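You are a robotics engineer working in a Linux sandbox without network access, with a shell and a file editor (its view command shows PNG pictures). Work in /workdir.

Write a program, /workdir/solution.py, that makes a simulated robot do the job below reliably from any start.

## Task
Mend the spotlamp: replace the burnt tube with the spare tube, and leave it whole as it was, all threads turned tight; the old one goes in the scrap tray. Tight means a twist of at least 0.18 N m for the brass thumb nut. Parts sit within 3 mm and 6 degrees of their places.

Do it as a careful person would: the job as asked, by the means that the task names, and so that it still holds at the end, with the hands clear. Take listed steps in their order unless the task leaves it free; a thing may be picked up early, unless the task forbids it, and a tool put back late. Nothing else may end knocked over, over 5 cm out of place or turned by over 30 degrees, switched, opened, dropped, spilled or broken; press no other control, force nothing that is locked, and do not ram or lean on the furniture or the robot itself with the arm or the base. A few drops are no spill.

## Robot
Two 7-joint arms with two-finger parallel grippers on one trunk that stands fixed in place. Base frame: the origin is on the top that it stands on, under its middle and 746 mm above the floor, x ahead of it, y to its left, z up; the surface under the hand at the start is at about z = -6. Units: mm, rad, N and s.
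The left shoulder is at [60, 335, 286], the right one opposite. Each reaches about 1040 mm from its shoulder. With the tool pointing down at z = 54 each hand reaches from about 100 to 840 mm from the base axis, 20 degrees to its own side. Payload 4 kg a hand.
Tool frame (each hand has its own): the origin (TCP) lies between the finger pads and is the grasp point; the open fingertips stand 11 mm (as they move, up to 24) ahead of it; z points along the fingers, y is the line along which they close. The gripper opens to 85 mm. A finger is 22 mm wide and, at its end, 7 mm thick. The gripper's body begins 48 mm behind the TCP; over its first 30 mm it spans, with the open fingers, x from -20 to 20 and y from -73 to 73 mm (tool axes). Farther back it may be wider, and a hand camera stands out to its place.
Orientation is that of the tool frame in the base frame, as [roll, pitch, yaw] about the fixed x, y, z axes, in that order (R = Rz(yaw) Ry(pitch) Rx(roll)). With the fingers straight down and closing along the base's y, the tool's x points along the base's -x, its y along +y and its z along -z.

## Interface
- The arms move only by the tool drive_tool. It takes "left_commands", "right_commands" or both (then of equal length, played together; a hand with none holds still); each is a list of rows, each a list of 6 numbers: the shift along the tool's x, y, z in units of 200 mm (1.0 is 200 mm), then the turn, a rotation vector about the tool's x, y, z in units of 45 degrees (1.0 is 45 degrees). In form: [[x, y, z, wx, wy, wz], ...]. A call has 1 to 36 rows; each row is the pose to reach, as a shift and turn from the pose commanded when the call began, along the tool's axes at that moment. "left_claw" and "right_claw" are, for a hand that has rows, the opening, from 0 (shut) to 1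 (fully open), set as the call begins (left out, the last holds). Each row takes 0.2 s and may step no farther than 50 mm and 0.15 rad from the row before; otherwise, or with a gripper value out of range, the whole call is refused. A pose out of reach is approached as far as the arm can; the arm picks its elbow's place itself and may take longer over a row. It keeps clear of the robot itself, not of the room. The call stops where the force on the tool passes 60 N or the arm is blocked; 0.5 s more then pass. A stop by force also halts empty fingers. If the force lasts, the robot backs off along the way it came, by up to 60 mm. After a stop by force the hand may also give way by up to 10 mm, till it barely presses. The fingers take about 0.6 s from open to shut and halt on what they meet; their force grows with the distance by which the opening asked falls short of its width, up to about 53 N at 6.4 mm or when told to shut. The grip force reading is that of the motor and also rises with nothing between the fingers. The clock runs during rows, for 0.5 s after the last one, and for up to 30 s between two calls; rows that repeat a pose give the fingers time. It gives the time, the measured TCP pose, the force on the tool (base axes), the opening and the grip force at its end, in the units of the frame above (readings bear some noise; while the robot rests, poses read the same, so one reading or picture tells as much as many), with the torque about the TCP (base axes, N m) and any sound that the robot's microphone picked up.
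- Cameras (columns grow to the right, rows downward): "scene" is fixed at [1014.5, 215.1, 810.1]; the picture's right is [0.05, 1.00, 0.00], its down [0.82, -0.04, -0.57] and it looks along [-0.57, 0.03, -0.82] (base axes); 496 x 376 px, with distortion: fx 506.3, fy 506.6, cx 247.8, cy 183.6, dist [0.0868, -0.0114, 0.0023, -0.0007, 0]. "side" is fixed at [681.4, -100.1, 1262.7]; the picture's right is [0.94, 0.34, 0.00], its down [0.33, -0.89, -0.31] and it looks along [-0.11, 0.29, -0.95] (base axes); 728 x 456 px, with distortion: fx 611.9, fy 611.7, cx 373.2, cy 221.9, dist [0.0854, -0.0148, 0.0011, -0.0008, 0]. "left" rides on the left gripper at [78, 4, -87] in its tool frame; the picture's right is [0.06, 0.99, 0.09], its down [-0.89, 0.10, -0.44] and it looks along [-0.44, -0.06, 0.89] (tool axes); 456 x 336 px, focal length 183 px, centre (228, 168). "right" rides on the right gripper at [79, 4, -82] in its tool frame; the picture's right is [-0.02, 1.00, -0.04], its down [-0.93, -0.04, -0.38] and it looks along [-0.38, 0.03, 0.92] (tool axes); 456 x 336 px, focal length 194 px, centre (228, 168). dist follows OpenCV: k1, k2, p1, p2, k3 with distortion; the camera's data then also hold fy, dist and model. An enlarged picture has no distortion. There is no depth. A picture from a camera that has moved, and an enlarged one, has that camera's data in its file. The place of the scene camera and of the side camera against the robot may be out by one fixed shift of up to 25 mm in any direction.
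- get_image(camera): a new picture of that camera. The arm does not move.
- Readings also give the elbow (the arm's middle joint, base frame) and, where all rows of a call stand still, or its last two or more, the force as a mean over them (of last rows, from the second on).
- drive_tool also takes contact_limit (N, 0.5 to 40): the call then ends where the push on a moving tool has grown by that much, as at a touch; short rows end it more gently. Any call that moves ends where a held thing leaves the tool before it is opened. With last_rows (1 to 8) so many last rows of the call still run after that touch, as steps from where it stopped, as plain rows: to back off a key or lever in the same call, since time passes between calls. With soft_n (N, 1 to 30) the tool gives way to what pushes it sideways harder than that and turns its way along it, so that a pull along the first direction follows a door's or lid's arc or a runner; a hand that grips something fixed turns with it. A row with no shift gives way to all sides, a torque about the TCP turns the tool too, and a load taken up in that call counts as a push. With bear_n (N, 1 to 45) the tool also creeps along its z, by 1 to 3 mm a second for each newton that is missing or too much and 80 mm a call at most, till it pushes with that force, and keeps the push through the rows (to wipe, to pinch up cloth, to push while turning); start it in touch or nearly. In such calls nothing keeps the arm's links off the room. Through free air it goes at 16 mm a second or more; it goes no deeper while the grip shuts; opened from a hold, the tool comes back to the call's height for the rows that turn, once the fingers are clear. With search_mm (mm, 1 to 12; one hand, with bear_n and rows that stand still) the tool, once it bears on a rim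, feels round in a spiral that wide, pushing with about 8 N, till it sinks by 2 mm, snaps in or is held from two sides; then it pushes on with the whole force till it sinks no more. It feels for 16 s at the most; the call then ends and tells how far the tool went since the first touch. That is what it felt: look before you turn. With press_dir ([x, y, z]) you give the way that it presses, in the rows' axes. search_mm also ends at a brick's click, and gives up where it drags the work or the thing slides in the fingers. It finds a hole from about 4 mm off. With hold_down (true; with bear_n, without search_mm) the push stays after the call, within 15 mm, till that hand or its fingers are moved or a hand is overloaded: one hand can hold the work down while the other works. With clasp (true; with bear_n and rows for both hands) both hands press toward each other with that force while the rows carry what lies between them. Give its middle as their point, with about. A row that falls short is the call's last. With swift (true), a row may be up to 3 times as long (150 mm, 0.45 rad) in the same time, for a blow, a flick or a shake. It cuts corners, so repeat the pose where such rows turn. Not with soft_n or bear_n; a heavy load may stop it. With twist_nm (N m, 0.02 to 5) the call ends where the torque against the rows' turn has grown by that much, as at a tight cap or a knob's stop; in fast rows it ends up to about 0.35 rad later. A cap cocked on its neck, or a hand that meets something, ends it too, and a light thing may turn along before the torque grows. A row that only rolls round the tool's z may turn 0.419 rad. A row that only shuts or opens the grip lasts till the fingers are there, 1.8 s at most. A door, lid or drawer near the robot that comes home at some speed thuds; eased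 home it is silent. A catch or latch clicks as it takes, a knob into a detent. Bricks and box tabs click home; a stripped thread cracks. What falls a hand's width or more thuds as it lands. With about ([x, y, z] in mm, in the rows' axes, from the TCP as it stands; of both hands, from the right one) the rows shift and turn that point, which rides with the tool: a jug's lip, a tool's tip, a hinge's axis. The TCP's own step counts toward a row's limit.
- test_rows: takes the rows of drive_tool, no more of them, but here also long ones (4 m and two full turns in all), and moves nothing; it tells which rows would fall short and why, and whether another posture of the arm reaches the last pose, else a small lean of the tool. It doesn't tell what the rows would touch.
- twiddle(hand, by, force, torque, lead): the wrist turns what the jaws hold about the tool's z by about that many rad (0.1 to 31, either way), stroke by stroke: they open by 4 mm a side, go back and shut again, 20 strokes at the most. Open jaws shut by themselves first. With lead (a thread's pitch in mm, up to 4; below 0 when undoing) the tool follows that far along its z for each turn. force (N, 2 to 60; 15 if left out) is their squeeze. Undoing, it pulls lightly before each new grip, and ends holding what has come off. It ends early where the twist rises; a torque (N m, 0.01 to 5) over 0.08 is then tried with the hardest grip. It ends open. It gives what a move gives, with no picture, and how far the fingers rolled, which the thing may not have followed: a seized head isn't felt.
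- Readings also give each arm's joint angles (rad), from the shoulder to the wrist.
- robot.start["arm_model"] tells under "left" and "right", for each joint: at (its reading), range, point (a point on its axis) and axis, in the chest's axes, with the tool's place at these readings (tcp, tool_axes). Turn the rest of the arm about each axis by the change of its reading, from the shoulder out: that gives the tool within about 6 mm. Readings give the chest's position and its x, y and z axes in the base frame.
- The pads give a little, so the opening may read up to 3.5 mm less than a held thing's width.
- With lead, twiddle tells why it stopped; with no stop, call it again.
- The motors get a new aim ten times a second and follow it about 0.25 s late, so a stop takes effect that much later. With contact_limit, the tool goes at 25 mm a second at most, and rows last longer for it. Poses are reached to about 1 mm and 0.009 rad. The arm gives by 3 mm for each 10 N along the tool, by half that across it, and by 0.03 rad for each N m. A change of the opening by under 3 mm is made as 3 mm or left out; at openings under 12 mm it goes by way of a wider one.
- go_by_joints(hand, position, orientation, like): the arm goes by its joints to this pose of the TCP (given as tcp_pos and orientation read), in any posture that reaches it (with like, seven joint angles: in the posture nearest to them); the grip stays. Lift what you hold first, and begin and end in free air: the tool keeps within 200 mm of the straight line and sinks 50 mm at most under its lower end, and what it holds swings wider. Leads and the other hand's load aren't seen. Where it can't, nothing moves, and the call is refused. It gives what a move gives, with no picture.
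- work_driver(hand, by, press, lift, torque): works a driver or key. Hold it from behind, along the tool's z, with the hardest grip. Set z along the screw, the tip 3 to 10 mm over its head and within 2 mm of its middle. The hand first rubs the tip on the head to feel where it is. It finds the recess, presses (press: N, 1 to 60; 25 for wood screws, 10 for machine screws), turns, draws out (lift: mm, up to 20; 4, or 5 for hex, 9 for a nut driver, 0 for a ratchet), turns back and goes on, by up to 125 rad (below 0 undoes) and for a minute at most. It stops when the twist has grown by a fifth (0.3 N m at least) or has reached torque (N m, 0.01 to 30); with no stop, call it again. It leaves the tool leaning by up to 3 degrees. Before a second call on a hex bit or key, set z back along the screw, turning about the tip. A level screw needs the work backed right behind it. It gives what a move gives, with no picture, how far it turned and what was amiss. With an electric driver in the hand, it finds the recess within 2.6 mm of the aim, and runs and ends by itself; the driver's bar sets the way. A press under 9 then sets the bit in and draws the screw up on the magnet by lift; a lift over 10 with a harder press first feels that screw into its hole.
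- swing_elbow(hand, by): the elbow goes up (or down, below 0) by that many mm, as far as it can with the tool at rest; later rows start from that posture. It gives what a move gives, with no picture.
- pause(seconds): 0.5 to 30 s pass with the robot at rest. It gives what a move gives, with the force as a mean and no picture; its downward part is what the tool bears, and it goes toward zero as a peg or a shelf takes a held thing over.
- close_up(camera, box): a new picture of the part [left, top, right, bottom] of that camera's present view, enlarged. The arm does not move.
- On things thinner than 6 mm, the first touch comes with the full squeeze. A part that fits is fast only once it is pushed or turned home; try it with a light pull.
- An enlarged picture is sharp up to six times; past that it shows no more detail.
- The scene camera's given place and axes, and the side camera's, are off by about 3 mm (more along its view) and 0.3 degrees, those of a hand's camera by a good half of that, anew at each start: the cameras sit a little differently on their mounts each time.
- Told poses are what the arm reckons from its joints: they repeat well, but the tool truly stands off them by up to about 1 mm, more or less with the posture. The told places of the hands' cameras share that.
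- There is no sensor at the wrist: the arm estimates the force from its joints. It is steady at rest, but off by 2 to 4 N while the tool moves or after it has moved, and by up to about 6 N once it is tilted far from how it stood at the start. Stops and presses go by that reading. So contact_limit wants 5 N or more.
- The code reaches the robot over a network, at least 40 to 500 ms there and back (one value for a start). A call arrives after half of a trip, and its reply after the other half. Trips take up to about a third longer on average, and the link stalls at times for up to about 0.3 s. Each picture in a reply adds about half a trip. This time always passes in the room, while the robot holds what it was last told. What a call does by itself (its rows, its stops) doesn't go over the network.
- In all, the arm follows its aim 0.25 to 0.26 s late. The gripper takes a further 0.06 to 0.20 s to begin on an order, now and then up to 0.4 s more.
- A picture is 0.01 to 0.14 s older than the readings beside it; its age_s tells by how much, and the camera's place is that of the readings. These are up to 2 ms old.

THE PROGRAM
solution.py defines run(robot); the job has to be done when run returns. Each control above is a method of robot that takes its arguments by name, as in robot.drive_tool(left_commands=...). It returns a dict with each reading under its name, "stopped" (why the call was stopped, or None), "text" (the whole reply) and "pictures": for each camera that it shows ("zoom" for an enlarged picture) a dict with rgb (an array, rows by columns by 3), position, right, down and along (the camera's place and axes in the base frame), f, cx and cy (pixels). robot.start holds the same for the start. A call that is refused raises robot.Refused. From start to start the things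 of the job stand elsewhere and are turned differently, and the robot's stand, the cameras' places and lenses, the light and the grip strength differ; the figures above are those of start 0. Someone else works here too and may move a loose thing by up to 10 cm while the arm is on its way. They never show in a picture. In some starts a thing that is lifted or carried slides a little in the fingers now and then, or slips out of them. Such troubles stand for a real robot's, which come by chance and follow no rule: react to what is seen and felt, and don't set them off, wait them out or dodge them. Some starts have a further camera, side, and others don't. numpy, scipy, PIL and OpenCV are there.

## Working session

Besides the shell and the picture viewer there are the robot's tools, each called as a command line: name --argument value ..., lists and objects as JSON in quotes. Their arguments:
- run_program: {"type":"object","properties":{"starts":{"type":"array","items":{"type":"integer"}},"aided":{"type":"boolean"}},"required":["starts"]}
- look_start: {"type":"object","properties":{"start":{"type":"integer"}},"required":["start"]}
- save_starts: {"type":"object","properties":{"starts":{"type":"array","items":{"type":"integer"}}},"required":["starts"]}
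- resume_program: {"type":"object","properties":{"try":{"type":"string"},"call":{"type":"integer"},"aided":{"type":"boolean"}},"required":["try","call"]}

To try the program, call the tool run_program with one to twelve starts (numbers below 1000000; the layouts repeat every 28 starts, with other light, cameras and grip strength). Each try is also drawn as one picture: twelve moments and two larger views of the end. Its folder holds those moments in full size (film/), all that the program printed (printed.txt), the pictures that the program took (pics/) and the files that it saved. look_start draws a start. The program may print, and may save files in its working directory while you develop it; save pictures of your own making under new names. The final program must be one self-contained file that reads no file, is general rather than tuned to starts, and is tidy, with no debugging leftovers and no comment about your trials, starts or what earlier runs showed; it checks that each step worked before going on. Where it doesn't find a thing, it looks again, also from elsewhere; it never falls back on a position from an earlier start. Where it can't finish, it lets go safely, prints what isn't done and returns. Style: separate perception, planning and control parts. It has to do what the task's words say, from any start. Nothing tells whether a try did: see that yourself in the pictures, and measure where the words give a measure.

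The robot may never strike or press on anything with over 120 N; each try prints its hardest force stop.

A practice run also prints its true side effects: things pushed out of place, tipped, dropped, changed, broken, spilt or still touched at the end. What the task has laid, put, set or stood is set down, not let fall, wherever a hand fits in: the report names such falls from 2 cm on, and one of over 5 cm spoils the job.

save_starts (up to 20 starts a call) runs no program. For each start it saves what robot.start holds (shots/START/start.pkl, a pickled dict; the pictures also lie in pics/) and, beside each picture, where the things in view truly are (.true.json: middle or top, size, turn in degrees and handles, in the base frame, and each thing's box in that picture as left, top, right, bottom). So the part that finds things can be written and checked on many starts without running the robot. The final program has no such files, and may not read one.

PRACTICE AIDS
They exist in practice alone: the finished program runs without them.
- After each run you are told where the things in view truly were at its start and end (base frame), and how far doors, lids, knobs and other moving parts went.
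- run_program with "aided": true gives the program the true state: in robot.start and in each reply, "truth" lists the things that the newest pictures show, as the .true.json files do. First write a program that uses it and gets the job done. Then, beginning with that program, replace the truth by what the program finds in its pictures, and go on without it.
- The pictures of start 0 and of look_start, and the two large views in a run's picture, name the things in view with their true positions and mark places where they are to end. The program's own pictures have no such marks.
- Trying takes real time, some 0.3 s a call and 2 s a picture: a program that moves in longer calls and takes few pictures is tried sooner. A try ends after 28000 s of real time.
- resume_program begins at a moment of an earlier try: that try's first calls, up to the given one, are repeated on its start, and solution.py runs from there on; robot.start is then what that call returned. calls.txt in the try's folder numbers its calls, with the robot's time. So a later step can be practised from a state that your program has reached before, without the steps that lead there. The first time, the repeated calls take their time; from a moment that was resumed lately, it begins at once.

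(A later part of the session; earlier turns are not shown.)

```bash
cd /workdir && cat src/a_geometry.py src/f_plan.py
```

```text
"""Mend the spotlamp: open it, swap the burnt tube for the spare and close it again.

Perception fits edge models of the parts to the hand camera's pictures, planning chooses the arm,
the grips and the places to lay parts aside, and control carries the steps out and checks them.
Lengths are in mm, angles in rad.
"""
from contextlib import suppress
from dataclasses import dataclass, replace
from itertools import combinations, cycle, product, takewhile, zip_longest

import cv2
import numpy as np
from scipy import ndimage
from scipy.spatial import KDTree
from scipy.spatial.transform import Rotation

# ======================================================================================
# Geometry
# ======================================================================================

EX, EY, UP = np.eye(3)
norm = np.linalg.norm


class Trouble(Exception):
    """A step could not be done."""


def vec(*values):
    return np.array(values, float)


def unit(v):
    return v / np.maximum(norm(v, axis=-1, keepdims=True), 1e-9)


def wrap(angle, period=2 * np.pi):
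    return (angle + period / 2) % period - period / 2


def turn(rotvec):
    return Rotation.from_rotvec(rotvec).as_matrix()


def turn_of(matrix):
    return Rotation.from_matrix(matrix).as_rotvec()


def bearing(v):
    return np.arctan2(v[1], v[0])


def towards(angle):
    return vec(np.cos(angle), np.sin(angle), 0)


def both_ways(angle):
    return angle, angle + np.pi


def at_height(point, z):
    return vec(point[0], point[1], z)


def apart(a, b):
    """Distance as seen from above."""
    return norm(a[:2] - b[:2])


@dataclass
class Pose:
    p: np.ndarray
    R: np.ndarray

    def __call__(self, points):
        return np.asarray(points, float) @ self.R.T + self.p

    def __mul__(self, other):
        return Pose(self(other.p), self.R @ other.R)

    def inverse(self):
        return Pose(-self.R.T @ self.p, self.R.T)

    def shifted(self, by):
        return Pose(self.p + by, self.R)

    def turned(self, rotvec, about):
        R = turn(rotvec)
        return Pose(about + R @ (self.p - about), R @ self.R)

    def part_way(self, share):
        return Pose(share * self.p, turn(share * turn_of(self.R)))

    def half_turned(self):
        """The same place, turned end for end."""
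        return Pose(self.p, self.R @ np.diag([-1., -1., 1.]))

    def facing(self, direction):
        """Of the two ways round, the one whose x axis lies nearer to the direction."""
        return self if self.R[:, 0] @ direction >= 0 else self.half_turned()

    def unrolled(self):
        """The same x axis, with the y axis level."""
        return self.turned(-self.R[:, 0] * np.arctan2(self.R[2, 1], self.R[2, 2]), self.p)

    @property
    def yaw(self):
        return bearing(self.R[:, 0])

    @property
    def tilt(self):
        return np.arccos(np.clip(self.R[2, 2], -1, 1))


def level(point, yaw):
    return Pose(np.array(point, float), turn(UP * yaw))


def tool_axes(heading, lean=(0., 0., 0.)):
    """Fingers down with the tool's x (the camera's side) along the heading, then leant."""
    return turn(lean) @ turn(UP * heading) @ np.diag([1., -1., -1.])


def heading_and_lean(R):
    axis = np.cross(-UP, R[:, 2])
    lean = unit(axis) * np.arctan2(norm(axis), -R[2, 2])
    return bearing(turn(-lean) @ R[:, 0]), lean


def tip_ahead(opening):
    """How far the fingertips stand ahead of the TCP: they swing on links as the grip opens."""
    return np.interp(opening, (0, 20, 40, 60, 85), (24, 23.7, 22, 18.5, 11))


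# ======================================================================================
# Planning
# ======================================================================================

SHOULDERS = {"left": vec(60, 335, 286), "right": vec(60, -335, 286)}
WRIST_TO_TCP, LEAST_REACH, EASY_REACH, FULL_REACH = 309.5, 250., 712., 731.
HAND_BALLS = np.array([(0, 0, 0, 24), (0, 36, -45, 36), (0, -36, -45, 36), (82, 0, -102, 34),
                       (0, 0, -110, 48), (0, 0, -180, 48), (0, 0, -250, 48)], float)
OPEN_FINGER_BALLS = np.array([(0, 46, -4, 16), (0, -46, -4, 16)], float)
FINGER_WIDTH, FINGER_THICKNESS, TUBE_GAP = 22., 7., 4.
POSTS = [at_height(foot + 50 * towards(angle), z) for foot in (np.zeros(3), *SHOULDERS.values())
         for angle in np.linspace(-2, 2, 9) for z in range(0, 300, 25)]   # the trunk and the arms' feet


def stretch_to(side, tool):
    """How far the wrist is from the shoulder with the tool at this pose."""
    return norm(tool.p - WRIST_TO_TCP * tool.R[:, 2] - SHOULDERS[side])


def azimuth(side, point):
    return bearing(point - SHOULDERS[side])


def wrist_angle(side, tool):
    """The tool's heading against the arm's: the wrist's stops lie near a half turn."""
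    return wrap(heading_and_lean(tool.R)[0] - azimuth(side, tool.p))


def lean_into_reach(side, tool, about=None, reach=FULL_REACH):
    """Lean the tool about a point by as little as brings the wrist within the arm's range."""
    about = tool((0, 0, 24)) if about is None else about
    axis = np.cross(towards(azimuth(side, about)), UP) * np.sign(stretch_to(side, tool) - 500)
    for _ in range(70):
        if LEAST_REACH <= stretch_to(side, tool) <= reach:
            break
        tool = tool.turned(0.0125 * axis, about)
    return tool


def choose_side(lamp):
    """The arm that reaches both nuts best."""
    return min(SHOULDERS, key=lambda side: max(apart(lamp((x, 0, 0)), SHOULDERS[side]) for x in (-STUD_X, STUD_X)))


def stations(side, wrist, start, target):
    """Two poses as (x, y, z, heading, lean), the way round between them that avoids the wrist's stops."""
    first, last = (np.hstack([pose.p, *heading_and_lean(pose.R)]) for pose in (start, target))
    swing = azimuth(side, target.p) - azimuth(side, start.p)
    last[3] = first[3] + wrap(wrist + last[3] - first[3] - swing) - wrist + swing
    return first, last


def path_through(side, stops, stride=45.):
    """Poses along straight lines from station to station, with a short rest at each."""
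    path = []
    for a, b in zip(stops, stops[1:]):
        step = b - a
        count = int(max(norm(step[:3]) / stride, (abs(step[3]) + norm(step[4:])) / 0.135)) + 1
        path += [*np.linspace(a, b, count + 1)[1:], b] if step.any() else []
    return [lean_into_reach(side, Pose(s[:3], tool_axes(s[3], s[4:]))) for s in path + [stops[-1]]]


def overlap(places, place, half, other_half):
    """At which of the places (rows of x, y and yaw) a rectangle meets another one at `place`."""
    offset = (places[:, 0] - place[0]) + 1j * (places[:, 1] - place[1])
    cos, sin = np.abs(np.cos(places[:, 2] - place[2])), np.abs(np.sin(places[:, 2] - place[2]))
    meets = np.ones(len(places), bool)
    for yaw, own, other in ((places[:, 2], half, other_half), (place[2], other_half, half)):
        local = offset * np.exp(-1j * yaw)
        meets &= np.abs(local.real) < own[0] + other[0] * cos + other[1] * sin
        meets &= np.abs(local.imag) < own[1] + other[0] * sin + other[1] * cos
    return meets


def grip_on(kind, scale, heading, flank=1, along=0., pitch=0., roll=0.):
    """The tool's pose in the part's frame. Pitch raises the camera's side, roll goes round the part.

    However the tool leans, the lowest corner of its fingers goes no deeper than the part's pinch.
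    """
    tips = vec(*kind.pinch) * (1, flank, 1) * scale + along * EX
    sag = (FINGER_WIDTH / 2 * abs(np.sin(pitch))
           + (kind.width / 2 + TUBE_GAP + FINGER_THICKNESS) * abs(np.sin(roll)))
    tips[2] = (tips[2] + sag) / np.cos(pitch)
    upright = Pose(tips + UP * tip_ahead(kind.width * scale), tool_axes(heading))
    return upright.turned(upright.R[:, 1] * pitch, along * EX).turned(EX * roll, along * EX)


class Bench:
    """What stands on the table and where it is bare; from that, the ways, grips and places for one arm."""

    def __init__(self, side, pairs, lamp, scale):
        self.side, self.scale, self.grid = side, scale, Grid(lamp.p, 700, 4.)
        self.low = bare_table([pair[0] for pair in pairs], self.grid, lamp) | self.by_lamp(lamp, 25)
        self.headroom = self.depth(self.low)
        tall = tall_things(pairs, lamp.p[2])
        unknown = self.grid.points(lamp.p[2])[::3, ::3][~self.low[::3, ::3]]
        self.tall = KDTree(np.vstack([POSTS, whole_boards(tall[~self.by_lamp(lamp, 20, tall)], unknown)]))
        self.leeway = self.tall.query(self.grid.points(lamp.p[2] + 80), distance_upper_bound=200)[0]
        self.snags = []   # poses of the tool on the way to which it has met something

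    def by_lamp(self, lamp, margin, points=None):
        """Which points, or cells of the map, lie over the lamp or within a margin round it."""
        local = np.abs(lamp.inverse()(self.grid.points(0.) if points is None else points))
        return (local[..., :2] < np.multiply(HOUSING.half, self.scale) + margin).all(-1)

    def depth(self, cells):
        """How far each cell lies inside the cells given; below zero, outside."""
        return self.grid.cell * (ndimage.distance_transform_edt(cells) - ndimage.distance_transform_edt(~cells))

    def read(self, layer, points):
        index = np.clip(self.grid.index(points), 0, self.grid.count - 1)
        return layer[index[..., 1], index[..., 0]]

    def clearance(self, tool, balls=HAND_BALLS):
        """The gap between the hand and the nearest tall thing."""
        return min((self.tall.query(tool(balls[:, :3]))[0] - balls[:, 3]).min(), 100)

    def safe_height(self, tool, balls, lamp):
        """The least height of the TCP at which the balls pass over the lamp and low things."""
        centres = tool(balls[:, :3])
        ground = np.where(self.by_lamp(lamp, 25 + balls[:, 3:], centres), 94 * self.scale + 14, 46)
        return (lamp.p[2] + ground + balls[:, 3] + tool.p[2] - centres[:, 2]).max()

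    def route(self, wrist, start, target, balls, lamp, stride):
        """A way up, across and down on which the balls clear the lamp, low things and tall things."""
        first, last = stations(self.side, wrist, start, target)
        aside = np.r_[np.cross(unit(at_height(target.p - start.p, 0)), UP), np.zeros(4)]
        best = (np.inf, None)
        for detour, share in [(0, 0.5)] + list(product((0, -60, 60, -120, 120, -190, 190), (0.5, 0, 1))):
            middle = (first + last) / 2 + detour * aside
            middle[3] = first[3] + share * (last[3] - first[3])
            stops = np.array([first, last] if (detour, share) == (0, 0.5) else [first, middle, last])
            height = max(self.safe_height(pose, balls, lamp) for pose in path_through(self.side, stops))
            stops[stops[:, 2] < height - 3, 2] = height
            path = path_through(self.side, [first, *stops, last], stride)
            lack = sum(max(35 - self.clearance(pose, balls), 0) ** 3 for pose in path)
            best = min(best, (lack / 400 + len(path), path), key=lambda pair: pair[0])
            if not lack:
                break
        return best[1]

    def places_for(self, kind, lamp):
        """Where a part could lie, best first, as rows of x, y, yaw and cost."""
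        shoulder = at_height(SHOULDERS[self.side], 0)
        room = self.depth(self.low & ~self.by_lamp(lamp, 40 if kind.round else 25))
        centres = self.grid.points(lamp.p[2])[::2, ::2].reshape(-1, 3)
        past_trunk = norm(np.linspace(shoulder, centres, 12), axis=2).min(0)
        centres = centres[(centres[:, 0] > 130) & (past_trunk > 175) & (self.read(room, centres) > 30)]
        outline = np.array(list(product(np.linspace(-1, 1, 7), np.linspace(-1, 1, 4), [0.])))
        outline *= vec(*kind.half, 0) * self.scale
        pinches = vec(*kind.pinch) * [(1, 1, 0), (1, -1, 0)] * self.scale
        rows = []
        for twist in (0.,) if kind.round else np.radians(np.arange(-90, 91, 15)):
            turned = level((0, 0, 0), lamp.yaw + twist)
            gap = self.read(room, centres[:, None] + turned(outline)).min(1)
            spans = norm(centres[:, None] + turned(pinches) - shoulder, axis=2)
            cost = norm(centres - lamp.p, axis=1) + 40 * abs(twist) + 8 * np.maximum(35 - gap, 0)
            cost += np.maximum(115 - self.read(self.headroom, centres), 0)
            cost += 1.5 * np.maximum(LEAST_REACH + 35 - spans.min(1), 0)
            for share in (0.25, 0.5, 0.75, 1.):
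                passing = lamp.p + share * (centres - lamp.p)
                swept = passing[:, None] + level((0, 0, 0), lamp.yaw + share * twist)(outline)
                cost += 8 * share * np.maximum(70 - self.read(self.leeway, swept), 0).max(1)
                cost += 4 * share * np.maximum(160 - self.read(self.leeway, passing), 0)
            fit = (gap > 10) & (spans.max(1) > LEAST_REACH + 5) & (spans.max(1) < EASY_REACH - 30)
            rows.append(np.column_stack([centres[:, :2], np.full(len(cost), turned.yaw), cost])[fit])
        rows = np.concatenate(rows)
        return rows[np.argsort(rows[:, 3])]

    def clear_of(self, kind, places, others):
        """The places at which a part leaves room for the fingers beside the others, given as (kind, pose)."""
        for other, pose in others:
            halves = (np.multiply(k.half, self.scale) + (11 if k.half[1] > 20 else 20) for k in (kind, other))
            places = places[~overlap(places, (*pose.p[:2], pose.yaw), *halves)]
        return places

    def lay_out(self, kinds, lamp, obstacles):
        """Places for parts that are clear of each other and of the obstacles."""
        options = [self.clear_of(kind, self.places_for(kind, lamp), obstacles) for kind in kinds]
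        for fineness in (16, 40, 90):
            layouts = []
            for ranks in product(np.linspace(0, 0.999, fineness) ** 2, repeat=min(2, len(kinds) - 1)):
                taken, total = [], 0.
                for kind, places, rank in zip_longest(kinds, options, ranks, fillvalue=0):
                    places = self.clear_of(kind, places, taken)
                    if not len(places):
                        break
                    x, y, yaw, cost = places[int(rank * len(places))]
                    taken.append((kind, level((x, y, lamp.p[2] + kind.rest * self.scale), yaw)))
                    total += cost
                else:
                    layouts.append((total, [pose for _, pose in taken]))
            trace("layouts", fineness, len(layouts))  # DEV
            if layouts:
                return min(layouts, key=lambda pair: pair[0])[1]
        raise Trouble("there is no room on the table to lay the parts aside")

    def awkwardness(self, tool):
        """A cost for holding the tool so: out of reach, near the wrist's stops or close to something."""
        wrist = abs(wrist_angle(self.side, tool))
        stretch = stretch_to(self.side, tool.shifted(20 * UP))
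        unknown_ground = np.clip(15 - self.read(self.headroom, tool(HAND_BALLS[1:4, :3])), 0, 80).sum()
        return (40 * max(stretch - EASY_REACH, LEAST_REACH + 10 - stretch, 0) + 10 * wrist + 600 * max(wrist - 2.1, 0)
                + 0.2 * unknown_ground + 0.2 * max(45 - self.clearance(tool), 0) ** 2)

    def choose_grip(self, kind, source, goal, lamp):
        """The grip that suits both taking the part and putting it at its goal."""
        if kind.round:
            grips = [(grip_on(kind, self.scale, heading), 0.) for heading in np.radians(np.arange(0, 360, 30))]
        elif kind.tubular:
            rolls = (0.,) if self.by_lamp(lamp, 0, source.p) else np.linspace(-0.18, 0.18, 7)
            grips = [(grip_on(kind, self.scale, heading, 1, along, pitch, roll),
                      abs(along) + 250 * abs(pitch) + 600 * abs(roll))
                     for heading, along, pitch, roll in product((0., np.pi), (0., -10., 10.),
                                                                np.arange(-0.32, 0.75, 0.08), rolls)]
        else:
            grips = [(grip_on(kind, self.scale, heading, flank), 0.) for heading in (0., np.pi) for flank in (1, -1)]
        best = (np.inf, None)
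        for grip, price in sorted(grips, key=lambda pair: pair[1]):
            cost = price + self.strain(source * grip, lamp) if price < best[0] else np.inf
            if cost < best[0]:
                cost += self.choose_put(kind, grip.inverse(), goal, lamp)[1]
            best = min(best, (cost, grip), key=lambda pair: pair[0])
        return best[1]

    def choose_put(self, kind, held, goal, lamp):
        """The tool's pose that has the held part lie at its goal, and the cost of that pose."""
        if kind.round:
            options = [(level(goal.p, yaw), 0.) for yaw in np.radians(np.arange(0, 360, 30))]
        elif kind.tubular:
            upright = -np.arctan2(held.R[2, 1], -held.R[2, 2])
            rolls = (0.,) if self.by_lamp(lamp, 0, goal.p) else np.arange(-0.5, 0.55, 0.1)
            options = [(Pose(way.p, way.R @ turn(EX * (upright + roll))), 250 * abs(roll))
                       for way in (goal, goal.half_turned()) for roll in rolls]
        else:
            options = [(goal, 0.)]
        tools = [(pose * held.inverse(), price) for pose, price in options]
        return min(((tool, price + self.strain(tool, lamp)) for tool, price in tools), key=lambda pair: pair[1])

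    def strain(self, tool, lamp):
        """The awkwardness of a low pose: knuckles and camera may meet the lamp, or what they have met before."""
        again = sum(np.exp(-(norm(tool.p - snag.p) / 12) ** 2) * (tool.R[:, 1] @ snag.R[:, 1]) ** 4
                    for snag in self.snags)
        cost = self.awkwardness(tool) + 200 * again
        if self.by_lamp(lamp, 5, tool((0, 0, 20))):
            return cost
        outside = np.abs((lamp.inverse() * tool)(HAND_BALLS[1:4, :3])) - vec(*HOUSING.half, 90) * self.scale
        return cost + (np.maximum(HAND_BALLS[1:4, 3] + 3 - norm(np.maximum(outside, 0), axis=1), 0) ** 2).sum()
```

```bash
cd /workdir && cat src/g_hand.py && cat dev/twide.py && cat dev/lib2.py && cat dev/build.py && cat dev/x_drop.py
```

```text
# ======================================================================================
# Control: one arm with its gripper and camera
# ======================================================================================

TOUCH = 6.5   # N: a push that counts as a touch
GIVE = 0.3    # mm per N along the tool
WIDE_OPEN = 85.
STILL = Pose(np.zeros(3), np.eye(3))


class Hand:
    def __init__(self, robot, side):
        self.robot, self.side, self.reply = robot, side, robot.start
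        self.sense = -1 if side == "left" else 1   # the way that its first and last joints count
        self.mount, self.light = np.zeros(6), None
        self.lens = robot.start["pictures"].get(side) or robot.get_image(camera=side)["pictures"][side]
        first = View(self.lens)
        self.camera = self.pose.inverse() * Pose(first.eye, first.axes)
        edge = self.pose.R.T @ first.ray((first.centre[0], 0))
        self.foresight = edge[0] / edge[2]   # how far the camera sees ahead of itself, as a share of the distance

    def reading(self, name):
        return self.reply[f"{self.side}_{name}"]

    @property
    def pose(self):
        return Pose(vec(*self.reading("tcp_pos")), Rotation.from_euler("xyz", self.reading("orientation")).as_matrix())

    @property
    def heading(self):
        return heading_and_lean(self.pose.R)[0]

    @property
    def opening(self):
        return self.reading("grip_width")

    @property
    def wrist(self):
        return self.sense * self.reading("joint angles")[6]

    @property
    def shoulder(self):
        return self.sense * self.reading("joint angles")[0]

    @property
    def twist(self):
        """The torque that resists a clockwise turn of the upright tool."""
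        return self.reading("wrist_torque")[2]

    @property
    def contorted(self):
        """Whether the shoulder faces away from the hand, where it soon meets its stop."""
        return abs(wrap(self.shoulder - azimuth(self.side, self.pose.p))) > 1.4

    def straighten(self):
        """Bring the arm into its plain posture, the elbow up, with the tool a little higher."""
        first, last = self.sense * azimuth(self.side, self.pose.p), self.sense * wrist_angle(self.side, self.pose)
        plain = vec(first, 0.3, 0, 1.3, 0, 1.5, last)
        self.reply = self.robot.go_by_joints(hand=self.side, position=(self.pose.p + 50 * UP).tolist(),
                                             orientation=self.reading("orientation"), like=plain.tolist())

    def drive(self, steps, opening=None, **options):
        """Play poses that are given from the present aim. Returns why it stopped, if it did."""
        rows = [[float(x) for x in (*step.p / 200, *turn_of(step.R) / (np.pi / 4))] for step in steps]
        options[f"{self.side}_commands"] = rows
        if opening is not None:
            options[f"{self.side}_claw"] = float(np.clip(opening / WIDE_OPEN, 0, 1))
        self.reply = self.robot.drive_tool(**options)
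        return self.reply["stopped"]

    def follow(self, path, opening=None):
        """Go along poses through free air."""
        for poses in (path, path[-1:]):
            self._play(poses, opening)
            if norm(self.reading("wrist_force")) > 2 * TOUCH:
                raise Trouble("the hand has met something")
            if norm(self.pose.p - path[-1].p) < 8:
                return
        raise Trouble("the arm does not reach that far")

    def _play(self, path, opening):
        poses = [self.pose]
        for pose in path:
            last = poses[-1]
            step = last.inverse() * pose
            count = int(max(norm(step.p) / 48, norm(turn_of(step.R)) / 0.145)) + 1
            poses += [last * step.part_way((k + 1) / count) for k in range(count)]
        while len(poses) > 1:
            steps = [poses[0].inverse() * pose for pose in poses[1:37]]
            steps = list(takewhile(lambda s: norm(turn_of(s.R)) < 3, steps))
            stopped = self.drive(steps, opening)
            if stopped:
                raise Trouble(stopped)
            poses = poses[len(steps):]

    def travel(self, target, opening=None, stride=45.):
        self.follow(path_through(self.side, stations(self.side, self.wrist, self.pose, target), stride), opening)

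    def trim(self, target, points, tolerance, tries=10):
        """Nudge the tool till these points of it stand over their places at the target pose."""
        target = lean_into_reach(self.side, target)
        for attempt in range(tries):
            error = target(points) - self.pose(points)
            if norm(error[:, :2], axis=1).max() < tolerance * (1 + attempt / tries) and abs(error[:, 2].mean()) < 1:
                return
            stopped = self.drive([(self.pose.inverse() * target).part_way(0.7)] * 2)
            if stopped:
                raise Trouble(stopped)

    def slide(self, direction, legs, limit=TOUCH):
        """Go straight by (distance, stride) legs, or till the tool meets something: then tell why."""
        marks, gone, start = [], 0., self.pose
        for distance, stride in legs:
            if distance > 0:
                marks += list(gone + np.linspace(0, distance, int(distance / stride) + 2)[1:])
                gone += distance
        poses = [start] + [lean_into_reach(self.side, start.shifted(mark * direction), reach=FULL_REACH + 2)
                           for mark in marks]
        for first in range(0, len(marks), 36):
            steps = [poses[first].inverse() * pose for pose in poses[first + 1:first + 37]]
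            stopped = self.drive(steps, contact_limit=limit)
            if stopped:
                return stopped
        return None

    def set_fingers(self, opening):
        self.drive([STILL] * 3, opening)

    def ease(self):
        """Open the fingers a little, and take back the push with which the upright tool bears down."""
        self.drive([Pose(-GIVE * max(self.reading("wrist_force")[2], 0) * UP, np.eye(3))] * 3, self.opening + 10)

    def roll(self, by, stride=0.14):
        """Turn about the tool's z by less than a half turn, following a nut's thread."""
        angles = np.linspace(0, by, int(abs(by) / stride) + 2)[1:]
        self.drive([Pose(UP * PITCH * angle / (2 * np.pi), turn(UP * angle)) for angle in angles])

    def twiddle(self, by, torque):
        """Turn a nut by finger strokes; returns why that ended early, if it did, and how far they turned."""
        self.reply = self.robot.twiddle(hand=self.side, by=by, force=50., torque=torque,
                                        lead=float(np.copysign(PITCH, by)))
        return self.reply["stopped"] or "", self.reply.get("fingers rolled", 0.)

    def look(self, points=None, margin=10.):
        """A picture from the hand's camera, enlarged onto the points if there are any."""
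        if points is None:
            picture = self.robot.get_image(camera=self.side)["pictures"][self.side]
        else:
            camera = self.pose * self.camera
            whole = View(dict(self.lens, position=camera.p, right=camera.R[:, 0], down=camera.R[:, 1],
                              along=camera.R[:, 2]), self.mount)
            picture = self._enlarge(whole.box_round(points, margin))
        return View(picture, self.mount, self.pose, self.opening, self.light)

    def look_wide(self):
        """All that the camera sees, twice as fine as a plain picture: put together from its quarters."""
        rows, columns = (size // 2 for size in np.shape(self.lens["rgb"])[:2])
        tiles = [[self._enlarge([x, y, x + columns, y + rows]) for x in (0, columns)] for y in (0, rows)]
        rgb = np.vstack([np.hstack([tile["rgb"] for tile in row]) for row in tiles])
        return View(dict(tiles[0][0], rgb=rgb), self.mount, self.pose, self.opening, self.light)

    def look_in_depth(self):
        """Two plain pictures from places a little apart."""
        first = self.look()
        self.travel(self.pose.shifted(-35 * towards(azimuth(self.side, self.pose.p))))
        return first, self.look()

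    def _enlarge(self, box):
        return self.robot.close_up(camera=self.side, box=box)["pictures"]["zoom"]

    def viewpoint(self, point, distance, heading, lean=(0., 0., 0.), slant=0.25):
        """The tool's pose that has the point this far under the camera, and `slant` of that behind it."""
        R = tool_axes(heading, lean)
        tool = Pose(point - R @ (self.camera.p + vec(-slant, 0, 1) * distance), R)
        return lean_into_reach(self.side, tool, point, EASY_REACH)


exec(open('/workdir/dev/lib2.py').read())
from multiprocessing import Pool
cv2.setNumThreads(1)
D=[d for d in pickle.load(open('/workdir/dev/wide.pkl','rb')) if d[1]=='SPARE']
C={'plain':((1,1,1),0),'yel':((1,1,.88),0),'blue':((.92,1,1.1),0),'green':((.9,1,.9),0),'mag':((1.1,1,1.1),0),'red':((1.12,1,.95),0),'soft':((1,1,1),1.1),'softyel':((1,1,.9),1.)}
def one(a):
    (s,k,p,scale,table,pic,mount,tool,w,light),c=a;g,b=C[c];kind=globals()[k]
    rgb=np.clip(pic['rgb']*vec(*g),0,255).astype(np.uint8)
    if b: rgb=cv2.GaussianBlur(rgb,(0,0),b)
    if 'without_cast' in globals(): rgb=without_cast(rgb)
    v=View(dict(pic,rgb=rgb),mount,Pose(*tool),w,light)
    centre=v.on_plane(v.centre,table)
    if apart(centre,p[0])>330: return None
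    G=guess_places(kind,scale,v,table+kind.rest*scale,centre,380)
    return next((i for i,q in enumerate(G) if apart(q.p,p[0])<20),9),len(G)
with Pool() as pool:
  for c in (sys.argv[1:] or C):
    R=pool.map(one,[(d,c) for d in D])
    for k in ('SPARE',):
        r=[(d[0],x) for d,x in zip(D,R) if d[1]==k and x]
        print(c,k,len(r),'first',sum(x[0]==0 for s,x in r),'second',sum(x[0]==1 for s,x in r),'extra',sum(x[1]-(x[0]<9) for s,x in r),'miss',[s for s,x in r if x[0]>1])
exec(open('/workdir/dev/lib.py').read())
def fits(run):
    F,P=pickle.load(open(glob.glob(f'/workdir/runs/{run}/fits.pkl')[0],'rb'))
    def pic(n): return dict(P[n],rgb=cv2.imdecode(P[n]['rgb'],1)[:,:,::-1].copy())
    def view(n,mount,tool,w,light,wide=False):
        p=pic(n)
        if wide: p=dict(pic(n-3),rgb=np.vstack([np.hstack([pic(n-3)['rgb'],pic(n-2)['rgb']]),np.hstack([pic(n-1)['rgb'],p['rgb']])]))
        return View(p,mount,tool and Pose(*tool),w,light)
    def get(i):
        n,tag,name,g,f,s,vs=F[i];return globals()[name],Pose(*g),Pose(*f),s,[view(*v) for v in vs]
    return F,P,get,view
def show(run,idx,cols=4,k=1):
    F,P,get,_=fits(run);ims=[]
    for i in idx:
        kind,g,f,s,V=get(i);ims+=[overlay(getattr(kind,'shape',kind),f,s,v,k) for v in V]
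    sheet(ims,cols)
if __name__=='__main__' and len(sys.argv)>2 and sys.argv[0].endswith('lib2.py'): show(sys.argv[1],list(map(int,sys.argv[2:])))
def all_views(run,mount=None,light=None):
    """every picture of a run as a View with its tool pose (from the log); stitched ones under their last call"""
    import re
    F,P,get,view=fits(run);T={}
    for l in open(glob.glob(f'/workdir/runs/{run}/log.txt')[0]):
        m=re.match(r'(\d+) \w+ [lr] .* t [\d.]+ (\[.*?\]) h(\S+) \[(.*?)\] F .* w (\S+) g',l)
        if m: T[int(m[1])]=((vec(*eval(m[2])),tool_axes(np.radians(float(m[3])),np.radians([*map(float,m[4].split()),0]))),float(m[5]))
    out={}
    for n in P:
        k=max([t for t in T if t<n],default=None)
        if k is None: continue
        wide=all(n-j in P and abs(P[n-j]['f']-P[n]['f'])<.01 for j in range(4)) and P[n]['cx']<1
        v=view(n,mount,T[k][0],T[k][1],light,wide);v.kind='wide' if wide else 'plain' if abs(P[n]['cx']-228)<.01 and P[n]['f']<230 else 'zoom';out[n]=v
    return out
def state(run,step):
    import zlib,io
    class U(pickle.Unpickler):
        def persistent_load(s,i): return None if i=='robot' else globals()[i]
    f=sorted(glob.glob(f'/workdir/runs/{run}/state_{step}_*.bin'))[0]
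    return U(io.BytesIO(zlib.decompress(open(f,'rb').read()))).load()
def true_things(s):
    import json
    return {t['name']:t for f in glob.glob(f'/workdir/shots/{s if s<40 else s%28}/pics/*.true.json') for t in (lambda j: j if isinstance(j,list) else j['things'])(json.load(open(f)))}
def bench_map(b,lamp,places,s,k=3,paths=()):
    im=np.repeat(np.repeat(np.where(b.low[...,None],(200,200,200),(90,90,90)).astype(np.uint8),k,0),k,1).copy()
    px=lambda p:np.round((np.asarray(p)[...,:2]-b.grid.origin)/b.grid.cell*k).astype(np.int32)
    for p in sorted(b.tall.data,key=lambda p:p[2]): cv2.circle(im,tuple(map(int,px(p))),1,(int(np.clip(p[2],0,255)),0,int(255-np.clip(p[2],0,255))),-1)
    rect=lambda pose,h,c:cv2.polylines(im,[px(pose(np.array([(1,1,0),(1,-1,0),(-1,-1,0),(-1,1,0)])*vec(*h,0)))],True,c,1)
    for n,t in true_things(s).items():
        if len(t['size'])>2 and t['size'][2]>45 and 'lamp h' not in n: rect(level(t['centre'],np.radians(t['yaw'])),np.array(t['size'][:2])/2,(255,255,0))
    for kind,pose in [(HOUSING,lamp)]+list(places): rect(pose,np.multiply(kind.half,b.scale),(0,120,0))
    for path in paths: cv2.polylines(im,[px([p.p for p in path])],False,(0,0,0),1)
    for p in (*SHOULDERS.values(),vec(0,0,0)): cv2.circle(im,tuple(map(int,px(p))),20,(0,0,0),2)
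    a,c=px(vec(-20,lamp.p[1]-480,0)),px(vec(940,lamp.p[1]+480,0))
    return cv2.resize(im[max(a[1],0):c[1],max(a[0],0):c[0]][::-1],(600,600),interpolation=cv2.INTER_AREA)
"""build.py final | dev [last_step] | resume RUN STEP [last_step] [extra.py]"""
import sys,glob,base64,re
src=''.join(open(f).read() for f in sorted(glob.glob('/workdir/src/*.py')))
a=sys.argv[1:];ex=open(a.pop()).read() if a[-1].endswith('.py') else ''
if a[0]=='final': src=''.join(l for l in src.splitlines(True) if '# DEV' not in l)
else:
    res=None;last=a[1:]
    if a[0]=='resume':
        f,=glob.glob(f'/workdir/runs/{a[1]}/state_{a[2]}_*.bin');n=int(f.split('_')[-1][:-4]);last=a[3:]
        res=(int(a[2]),n,base64.b64encode(open(f,'rb').read()).decode());print('resume runs/%s at call'%a[1],n)
    src+=open('/workdir/dev/wrap.py').read()+f'\n_RESUME={res!r}\n_LAST={int(last[0]) if last else None}\n'+ex
compile(src,'solution.py','exec');open('/workdir/solution.py','w').write(src)

_lift = Fitter.lift; _DONE = set(); _RNG = []
def _dlift(self, part, held):
    key = (part.name, part.fitted)
    _lift(self, part, held)
    if not _RNG: _RNG.append(np.random.default_rng(int(abs(sum(self.hand.robot.start['left_tcp_pos'])) * 10 + self.scale * 1e4)))
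    if key not in _DONE:
        _DONE.add(key)
        if _RNG[0].random() < (0.5 if part.kind.tubular else 0.3 if part.kind is NUT else 0.2):
            h = _RNG[0].uniform(1, 35); trace('DROP', key, h); print('DROP', key, round(h))
            self.hand.travel(self.hand.pose.shifted(h * UP))
            self.hand.drive([Pose(-UP * z, np.eye(3)) for z in (3, 10, 25)], self.hand.opening + 9)
            self.hand.set_fingers(0)
            raise Trouble('x')
Fitter.lift = _dlift
```

```bash
cd /workdir && diff <(cat dev/src_039/*.py) <(cat src/*.py); cat dev/lib.py; cat dev/wrap.py; ls runs | tail -20; df -h . | tail -1
```

```text
180a181,182
>         pixels = self.smooth[::3, ::3].reshape(-1, 3)
>         self.white = 1 + np.median(pixels[pixels.min(1) >= np.percentile(pixels.min(1), 70)], 0)
478,479c480,481
< def colour_masks(rgb, light):
<     """Which pixels have each of the colours that matter here; `light` is the table's brightness."""
---
> def colour_masks(rgb, view):
>     """Which of these pixels of a view have each of the colours that matter here."""
481a484
>     red, green, blue = np.moveaxis(rgb / view.white, -1, 0)   # thin bands look faint, so the cast is taken out
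487,489c490,492
<             "blue": (hue > 208) & (hue < 256) & (saturation > 0.3) & lit,
<             "pale": (value > 0.6 * light) & (saturation < 0.35),
<             "dark": (value < 0.72 * light) & ((saturation < 0.3) | ~lit)}
---
>             "blue": (blue > 1.07 * np.maximum(red, green) + 0.035) & (green > 0.94 * red),
>             "pale": (value > 0.6 * view.light) & (saturation < 0.35),
>             "dark": (value < 0.72 * view.light) & ((saturation < 0.3) | ~lit)}
554c557
<     mask = colour_masks(view.rgb, view.light)[colour].astype(np.uint8)
---
>     mask = colour_masks(view.rgb, view)[colour].astype(np.uint8)
588c591
<             purple = colour_masks(view.colours(view.project(pose(grid))), view.light)["purple"].mean()
---
>             purple = colour_masks(view.colours(view.project(pose(grid))), view)["purple"].mean()
650c653
<     hits = [colour_masks(view.colours(view.project(marks)), view.light)[kind.colour][view.shows(marks)]
---
>     hits = [colour_masks(view.colours(view.project(marks)), view)[kind.colour][view.shows(marks)]
685c688
<         guesses += [pose.shifted(-5 * UP) for pose in paired_blobs(view, "blue", z + 5, (2, 18), spans)]
---
>         guesses += [pose.shifted(-5 * UP) for pose in paired_blobs(view, "blue", z + 5, (3, 22), spans)]
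import glob,json,pickle,sys,time
def trace(*a): pass
for _f in sorted(glob.glob('/workdir/src/*.py')): exec(compile(open(_f).read(),_f,'exec'))
np.set_printoptions(precision=2,suppress=True,linewidth=200)
def load(f):
    j=json.load(open(f.replace('.png','.json')));p={k:(np.array(v) if isinstance(v,list) else v) for k,v in j.items()};p['rgb']=cv2.imread(f)[:,:,::-1].copy();return p
def overlay(shape,pose,scale,view,k=2):
    im=cv2.resize(view.rgb[:,:,::-1],None,fx=k,fy=k,interpolation=cv2.INTER_CUBIC)
    m=match_edges(shape,pose,scale,view,.8)
    if m is None:return im
    pts,e,_=misses(m,pose,scale)
    for q,w,x in zip(view.project(pts),m.weights,e):
        cv2.circle(im,tuple(int(round(((a+.5)*k-.5)*16)) for a in q),16,(0,255,0) if w>.15 and abs(x)<.3 else (0,255,255) if w>.15 and abs(x)<.6 else (0,0,255),-1,cv2.LINE_AA,4)
    return im
def sheet(ims,cols,out='/workdir/view/a.png',sc=1):
    h=max(i.shape[0] for i in ims);w=max(i.shape[1] for i in ims);rows=(len(ims)+cols-1)//cols
    M=np.zeros((rows*h,cols*w,3),np.uint8)
    for k,i in enumerate(ims):
        r,c=divmod(k,cols);M[r*h:r*h+i.shape[0],c*w:c*w+i.shape[1]]=i if i.ndim==3 else i[...,None]
    if sc!=1:M=cv2.resize(M,None,fx=sc,fy=sc,interpolation=cv2.INTER_AREA)
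    cv2.imwrite(out,M)
def edge_report(shape,items,width=1.2):
    """items: (pose,scale,views). per-edge 3D shift (and radius change) that the pictures ask for"""
    D={}
    for pose,scale,views in items:
        for v in views:
            m=match_edges(shape,pose,scale,v,width)
            if m is None:continue
            p,e,s=misses(m,pose,scale)
            for n in set(m.numbers):
                k=m.numbers==n;D.setdefault(n,[]).append(np.c_[s[k]@pose.R,e[k],m.weights[k],m.local[k]])
    for n in sorted(D):
        A=np.concatenate(D[n])
        if n<len(shape.edges): c=shape.edges[n][:,0].mean(0);t=shape.edges[n][:,1].mean(0);rnd=norm(t)<.5;out=unit(A[:,5:]-c)
        else: c=shape.rods[n-len(shape.edges)][0].mean(0);t=shape.rods[n-len(shape.edges)][1];rnd=True;d=A[:,5:]-c;out=unit(d-np.outer(d@t,t))
        J=np.c_[A[:,:3],(A[:,:3]*out).sum(1)*rnd];x=np.zeros(4)
        for _ in range(8):
            r=A[:,3]+J@x;w=A[:,4]/(1+(r/.25)**2);x=-np.linalg.solve(J.T@(J*w[:,None])+.01*w.sum()*np.eye(4)*.3+1e-6*np.eye(4),J.T@(w*A[:,3]))
        print(' ',n,np.round(c,1),'o' if rnd else '-','d',np.round(x if rnd else x[:3],2),'mad %.2f w %.2f n %d'%(np.median(abs(r)),A[:,4].mean(),len(A)))
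def survey(run):
    side,p,yaw,s,log=pickle.load(open(run+'/survey.pkl','rb'))
    return side,level(p,yaw),s,[(t,View(pic,None,T and Pose(*T),w)) for t,pic,T,w in log]

# ---------------- DEV WRAPPER
import pickle, base64, zlib, io, traceback, time
np.set_printoptions(precision=2, suppress=True, linewidth=250)
_LOG = open('log.txt', 'w'); _FITS = []; _N = [0]; _TRUTH = []
_KINDS = dict(RETAINER=RETAINER, SCREEN=SCREEN, GRILLE=GRILLE, SPARE=SPARE, BURNT=BURNT, NUT=NUT, TRAY=TRAY)
_TN = dict(RETAINER='tube retainer', SCREEN='filter screen', GRILLE='safety grille', SPARE='spare tube', BURNT='burnt tube', NUT='brass thumb nut', TRAY='scrap tray')
def _nm(o): return next((k for k, v in globals().items() if v is o and k.isupper()), '?')
def _f(x): return '%.3f' % x if isinstance(x, (float, np.floating)) else str(x).replace('\n', '')
def trace(*a):
    if len(a) == 6 and isinstance(a[3], Fit):
        tag, kind, guess, fit, share, views = a; n = _nm(kind)
        T = [t for t in _TRUTH if t['name'] == _TN.get(n, 'lamp housing')]
        t = min(T, key=lambda t: apart(np.array(t['centre']), fit.pose.p), default=None)
        _FITS.append((_N[0], tag, n, (guess.p, guess.R), (fit.pose.p, fit.pose.R), fit.scale, [(getattr(v, 'call', -1), v.mount, v.tool and (v.tool.p, v.tool.R), v.opening, v.light) for v in views]))
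        a = ('#%d' % (len(_FITS) - 1), tag, n, fit.pose.p, 'yaw %.1f tilt %.1f' % (np.degrees(fit.pose.yaw), np.degrees(fit.pose.tilt)), 'd', guess.R.T @ (fit.pose.p - guess.p), 'sup %.2f col %.2f' % (fit.support, share), t and ('TRUE', t['centre'], t['yaw'], t['tilt'], t['foot_top_z'][0]))
        if tag == 'watch':
            H = [t for t in _TRUTH if t['name'] in ('lamp housing', 'safety grille')]; Q = sorted((t for t in _TRUTH if t['name'] == 'brass thumb nut'), key=lambda t: apart(np.array(t['centre']), views[0].tool.p))
            if H and Q: a += ('REL %.0f' % ((Q[0]['yaw'] - H[0]['yaw'] + 180) % 360 - 180),)
    print('  *', *map(_f, a), file=_LOG, flush=True)
_vi = View.__init__
def _vinit(self, *a, **k): _vi(self, *a, **k); self.call = _N[0]
View.__init__ = _vinit
class _Proxy:
    def __init__(s, r): s._r = r; s.start = r.start; s.Refused = r.Refused
    def __getattr__(s, name):
        def call(**k):
            r = getattr(s._r, name)(**k); _N[0] += 1
            if r.get('truth'): _TRUTH[:] = r['truth']
            r.pop('truth', None)
            for c, p in r.get('pictures', {}).items(): _PICS[_N[0]] = dict(p, rgb=cv2.imencode('.jpg', np.asarray(p['rgb'])[:, :, ::-1], [cv2.IMWRITE_JPEG_QUALITY, 97, cv2.IMWRITE_JPEG_SAMPLING_FACTOR, cv2.IMWRITE_JPEG_SAMPLING_FACTOR_444])[1])
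            if 'left_tcp_pos' in r and name not in ('get_image', 'close_up'):
                h = k.get('hand') or ('left' if 'left_commands' in k else 'right' if 'right_commands' in k else _SIDE[0]); _SIDE[0] = h
                hd, le = heading_and_lean(Rotation.from_euler('xyz', r[h + '_orientation']).as_matrix())
                ex = [x[:150] for x in r['text'].split('\n') if not x.startswith(('left_', 'right_', 'chest', 'time_s', 'left joints', 'right joints', 'stopped', 'strokes'))]
                o = {a[:6]: (round(b, 2) if isinstance(b, float) else b) for a, b in k.items() if 'commands' not in a and a != 'hand'}
                print(_N[0], name[:5], h[0], len(k.get(h + '_commands', [])), o or '', 't', r['time_s'], r[h + '_tcp_pos'], 'h%.1f' % np.degrees(hd), np.degrees(le[:2]).round(1), 'F', r[h + '_wrist_force'], 'Tz', r[h + '_wrist_torque'][2], 'w', r[h + '_grip_width'], 'g', r[h + '_grasp_force'], 'j', r[h + '_joint angles'][6], 'j1 %.1f e%.0f' % (r[h + '_joint angles'][0] + azimuth(h, vec(*r[h + '_tcp_pos'])), r[h + '_elbow'][2]), ('STOP ' + r['stopped'][:130].replace('the force on the tool changed by as much as was asked', 'touch').split('; the commanded')[0]) if r['stopped'] else '', ex or '', file=_LOG, flush=True)
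            return r
        return call
_PICS = {}; _SIDE = ['left']
class _P(pickle.Pickler):
    def persistent_id(s, o):
        if isinstance(o, _Proxy): return 'robot'
        if isinstance(o, (Kind, Shape)): return _nm(o)
        if isinstance(o, type) and globals().get(o.__name__) is o and o.__module__ == Job.__module__: return o.__name__
def _dump(job):
    b = io.BytesIO(); _P(b).dump(job.__dict__); return zlib.compress(b.getvalue())
def _undump(data, robot):
    class U(pickle.Unpickler):
        def persistent_load(s, i): return robot if i == 'robot' else globals()[i]
    return U(io.BytesIO(zlib.decompress(data))).load()
_run, _steps = run, Job.steps
def _dev_steps(job):
    first = 0
    if _RESUME:
        first, _N[0], data = _RESUME; job.__dict__.update(_undump(base64.b64decode(data), job.robot)); job.fitter.hand.reply = job.robot.start
    out = []
    for i, st in list(enumerate(_steps(job)))[first:_LAST]:
        k = next(j for j, x in enumerate(st) if callable(x))
        def f(*a, i=i, g=st[k]):
            if i: open('state_%d_%d.bin' % (i, _N[0]), 'wb').write(_dump(job))
            print('== step', i, g.__name__, [getattr(x, 'name', x) for x in a], 'call', _N[0], file=_LOG, flush=True)
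            return g(*a)
        out.append((*st[:k], f, *st[k + 1:]))
    _JOB.append(job)
    return out
Job.steps = _dev_steps; _JOB = []
def run(robot):
    t0 = time.time()
    try:
        _run(_Proxy(robot))
        if 'extra' in globals(): extra(_JOB[0])
    except Exception: print(traceback.format_exc()[-700:]); print(traceback.format_exc(), file=_LOG, flush=True)
    finally: pickle.dump((_FITS, _PICS), open('fits.pkl', 'wb')); print('real %.0f s cpu %.0f' % (time.time() - t0, time.process_time()), file=_LOG, flush=True)
Hand.foresight = 0.3
038_start75
038_start76
038_start79
038_start80
038_start82
038_start83
039_start100
039_start101
039_start102
039_start103
039_start104
039_start105
039_start106
039_start107
039_start108
039_start109
039_start110
039_start111
040_start104
040_start105
/dev/vda        252G  6.7G   75G   9% /
```

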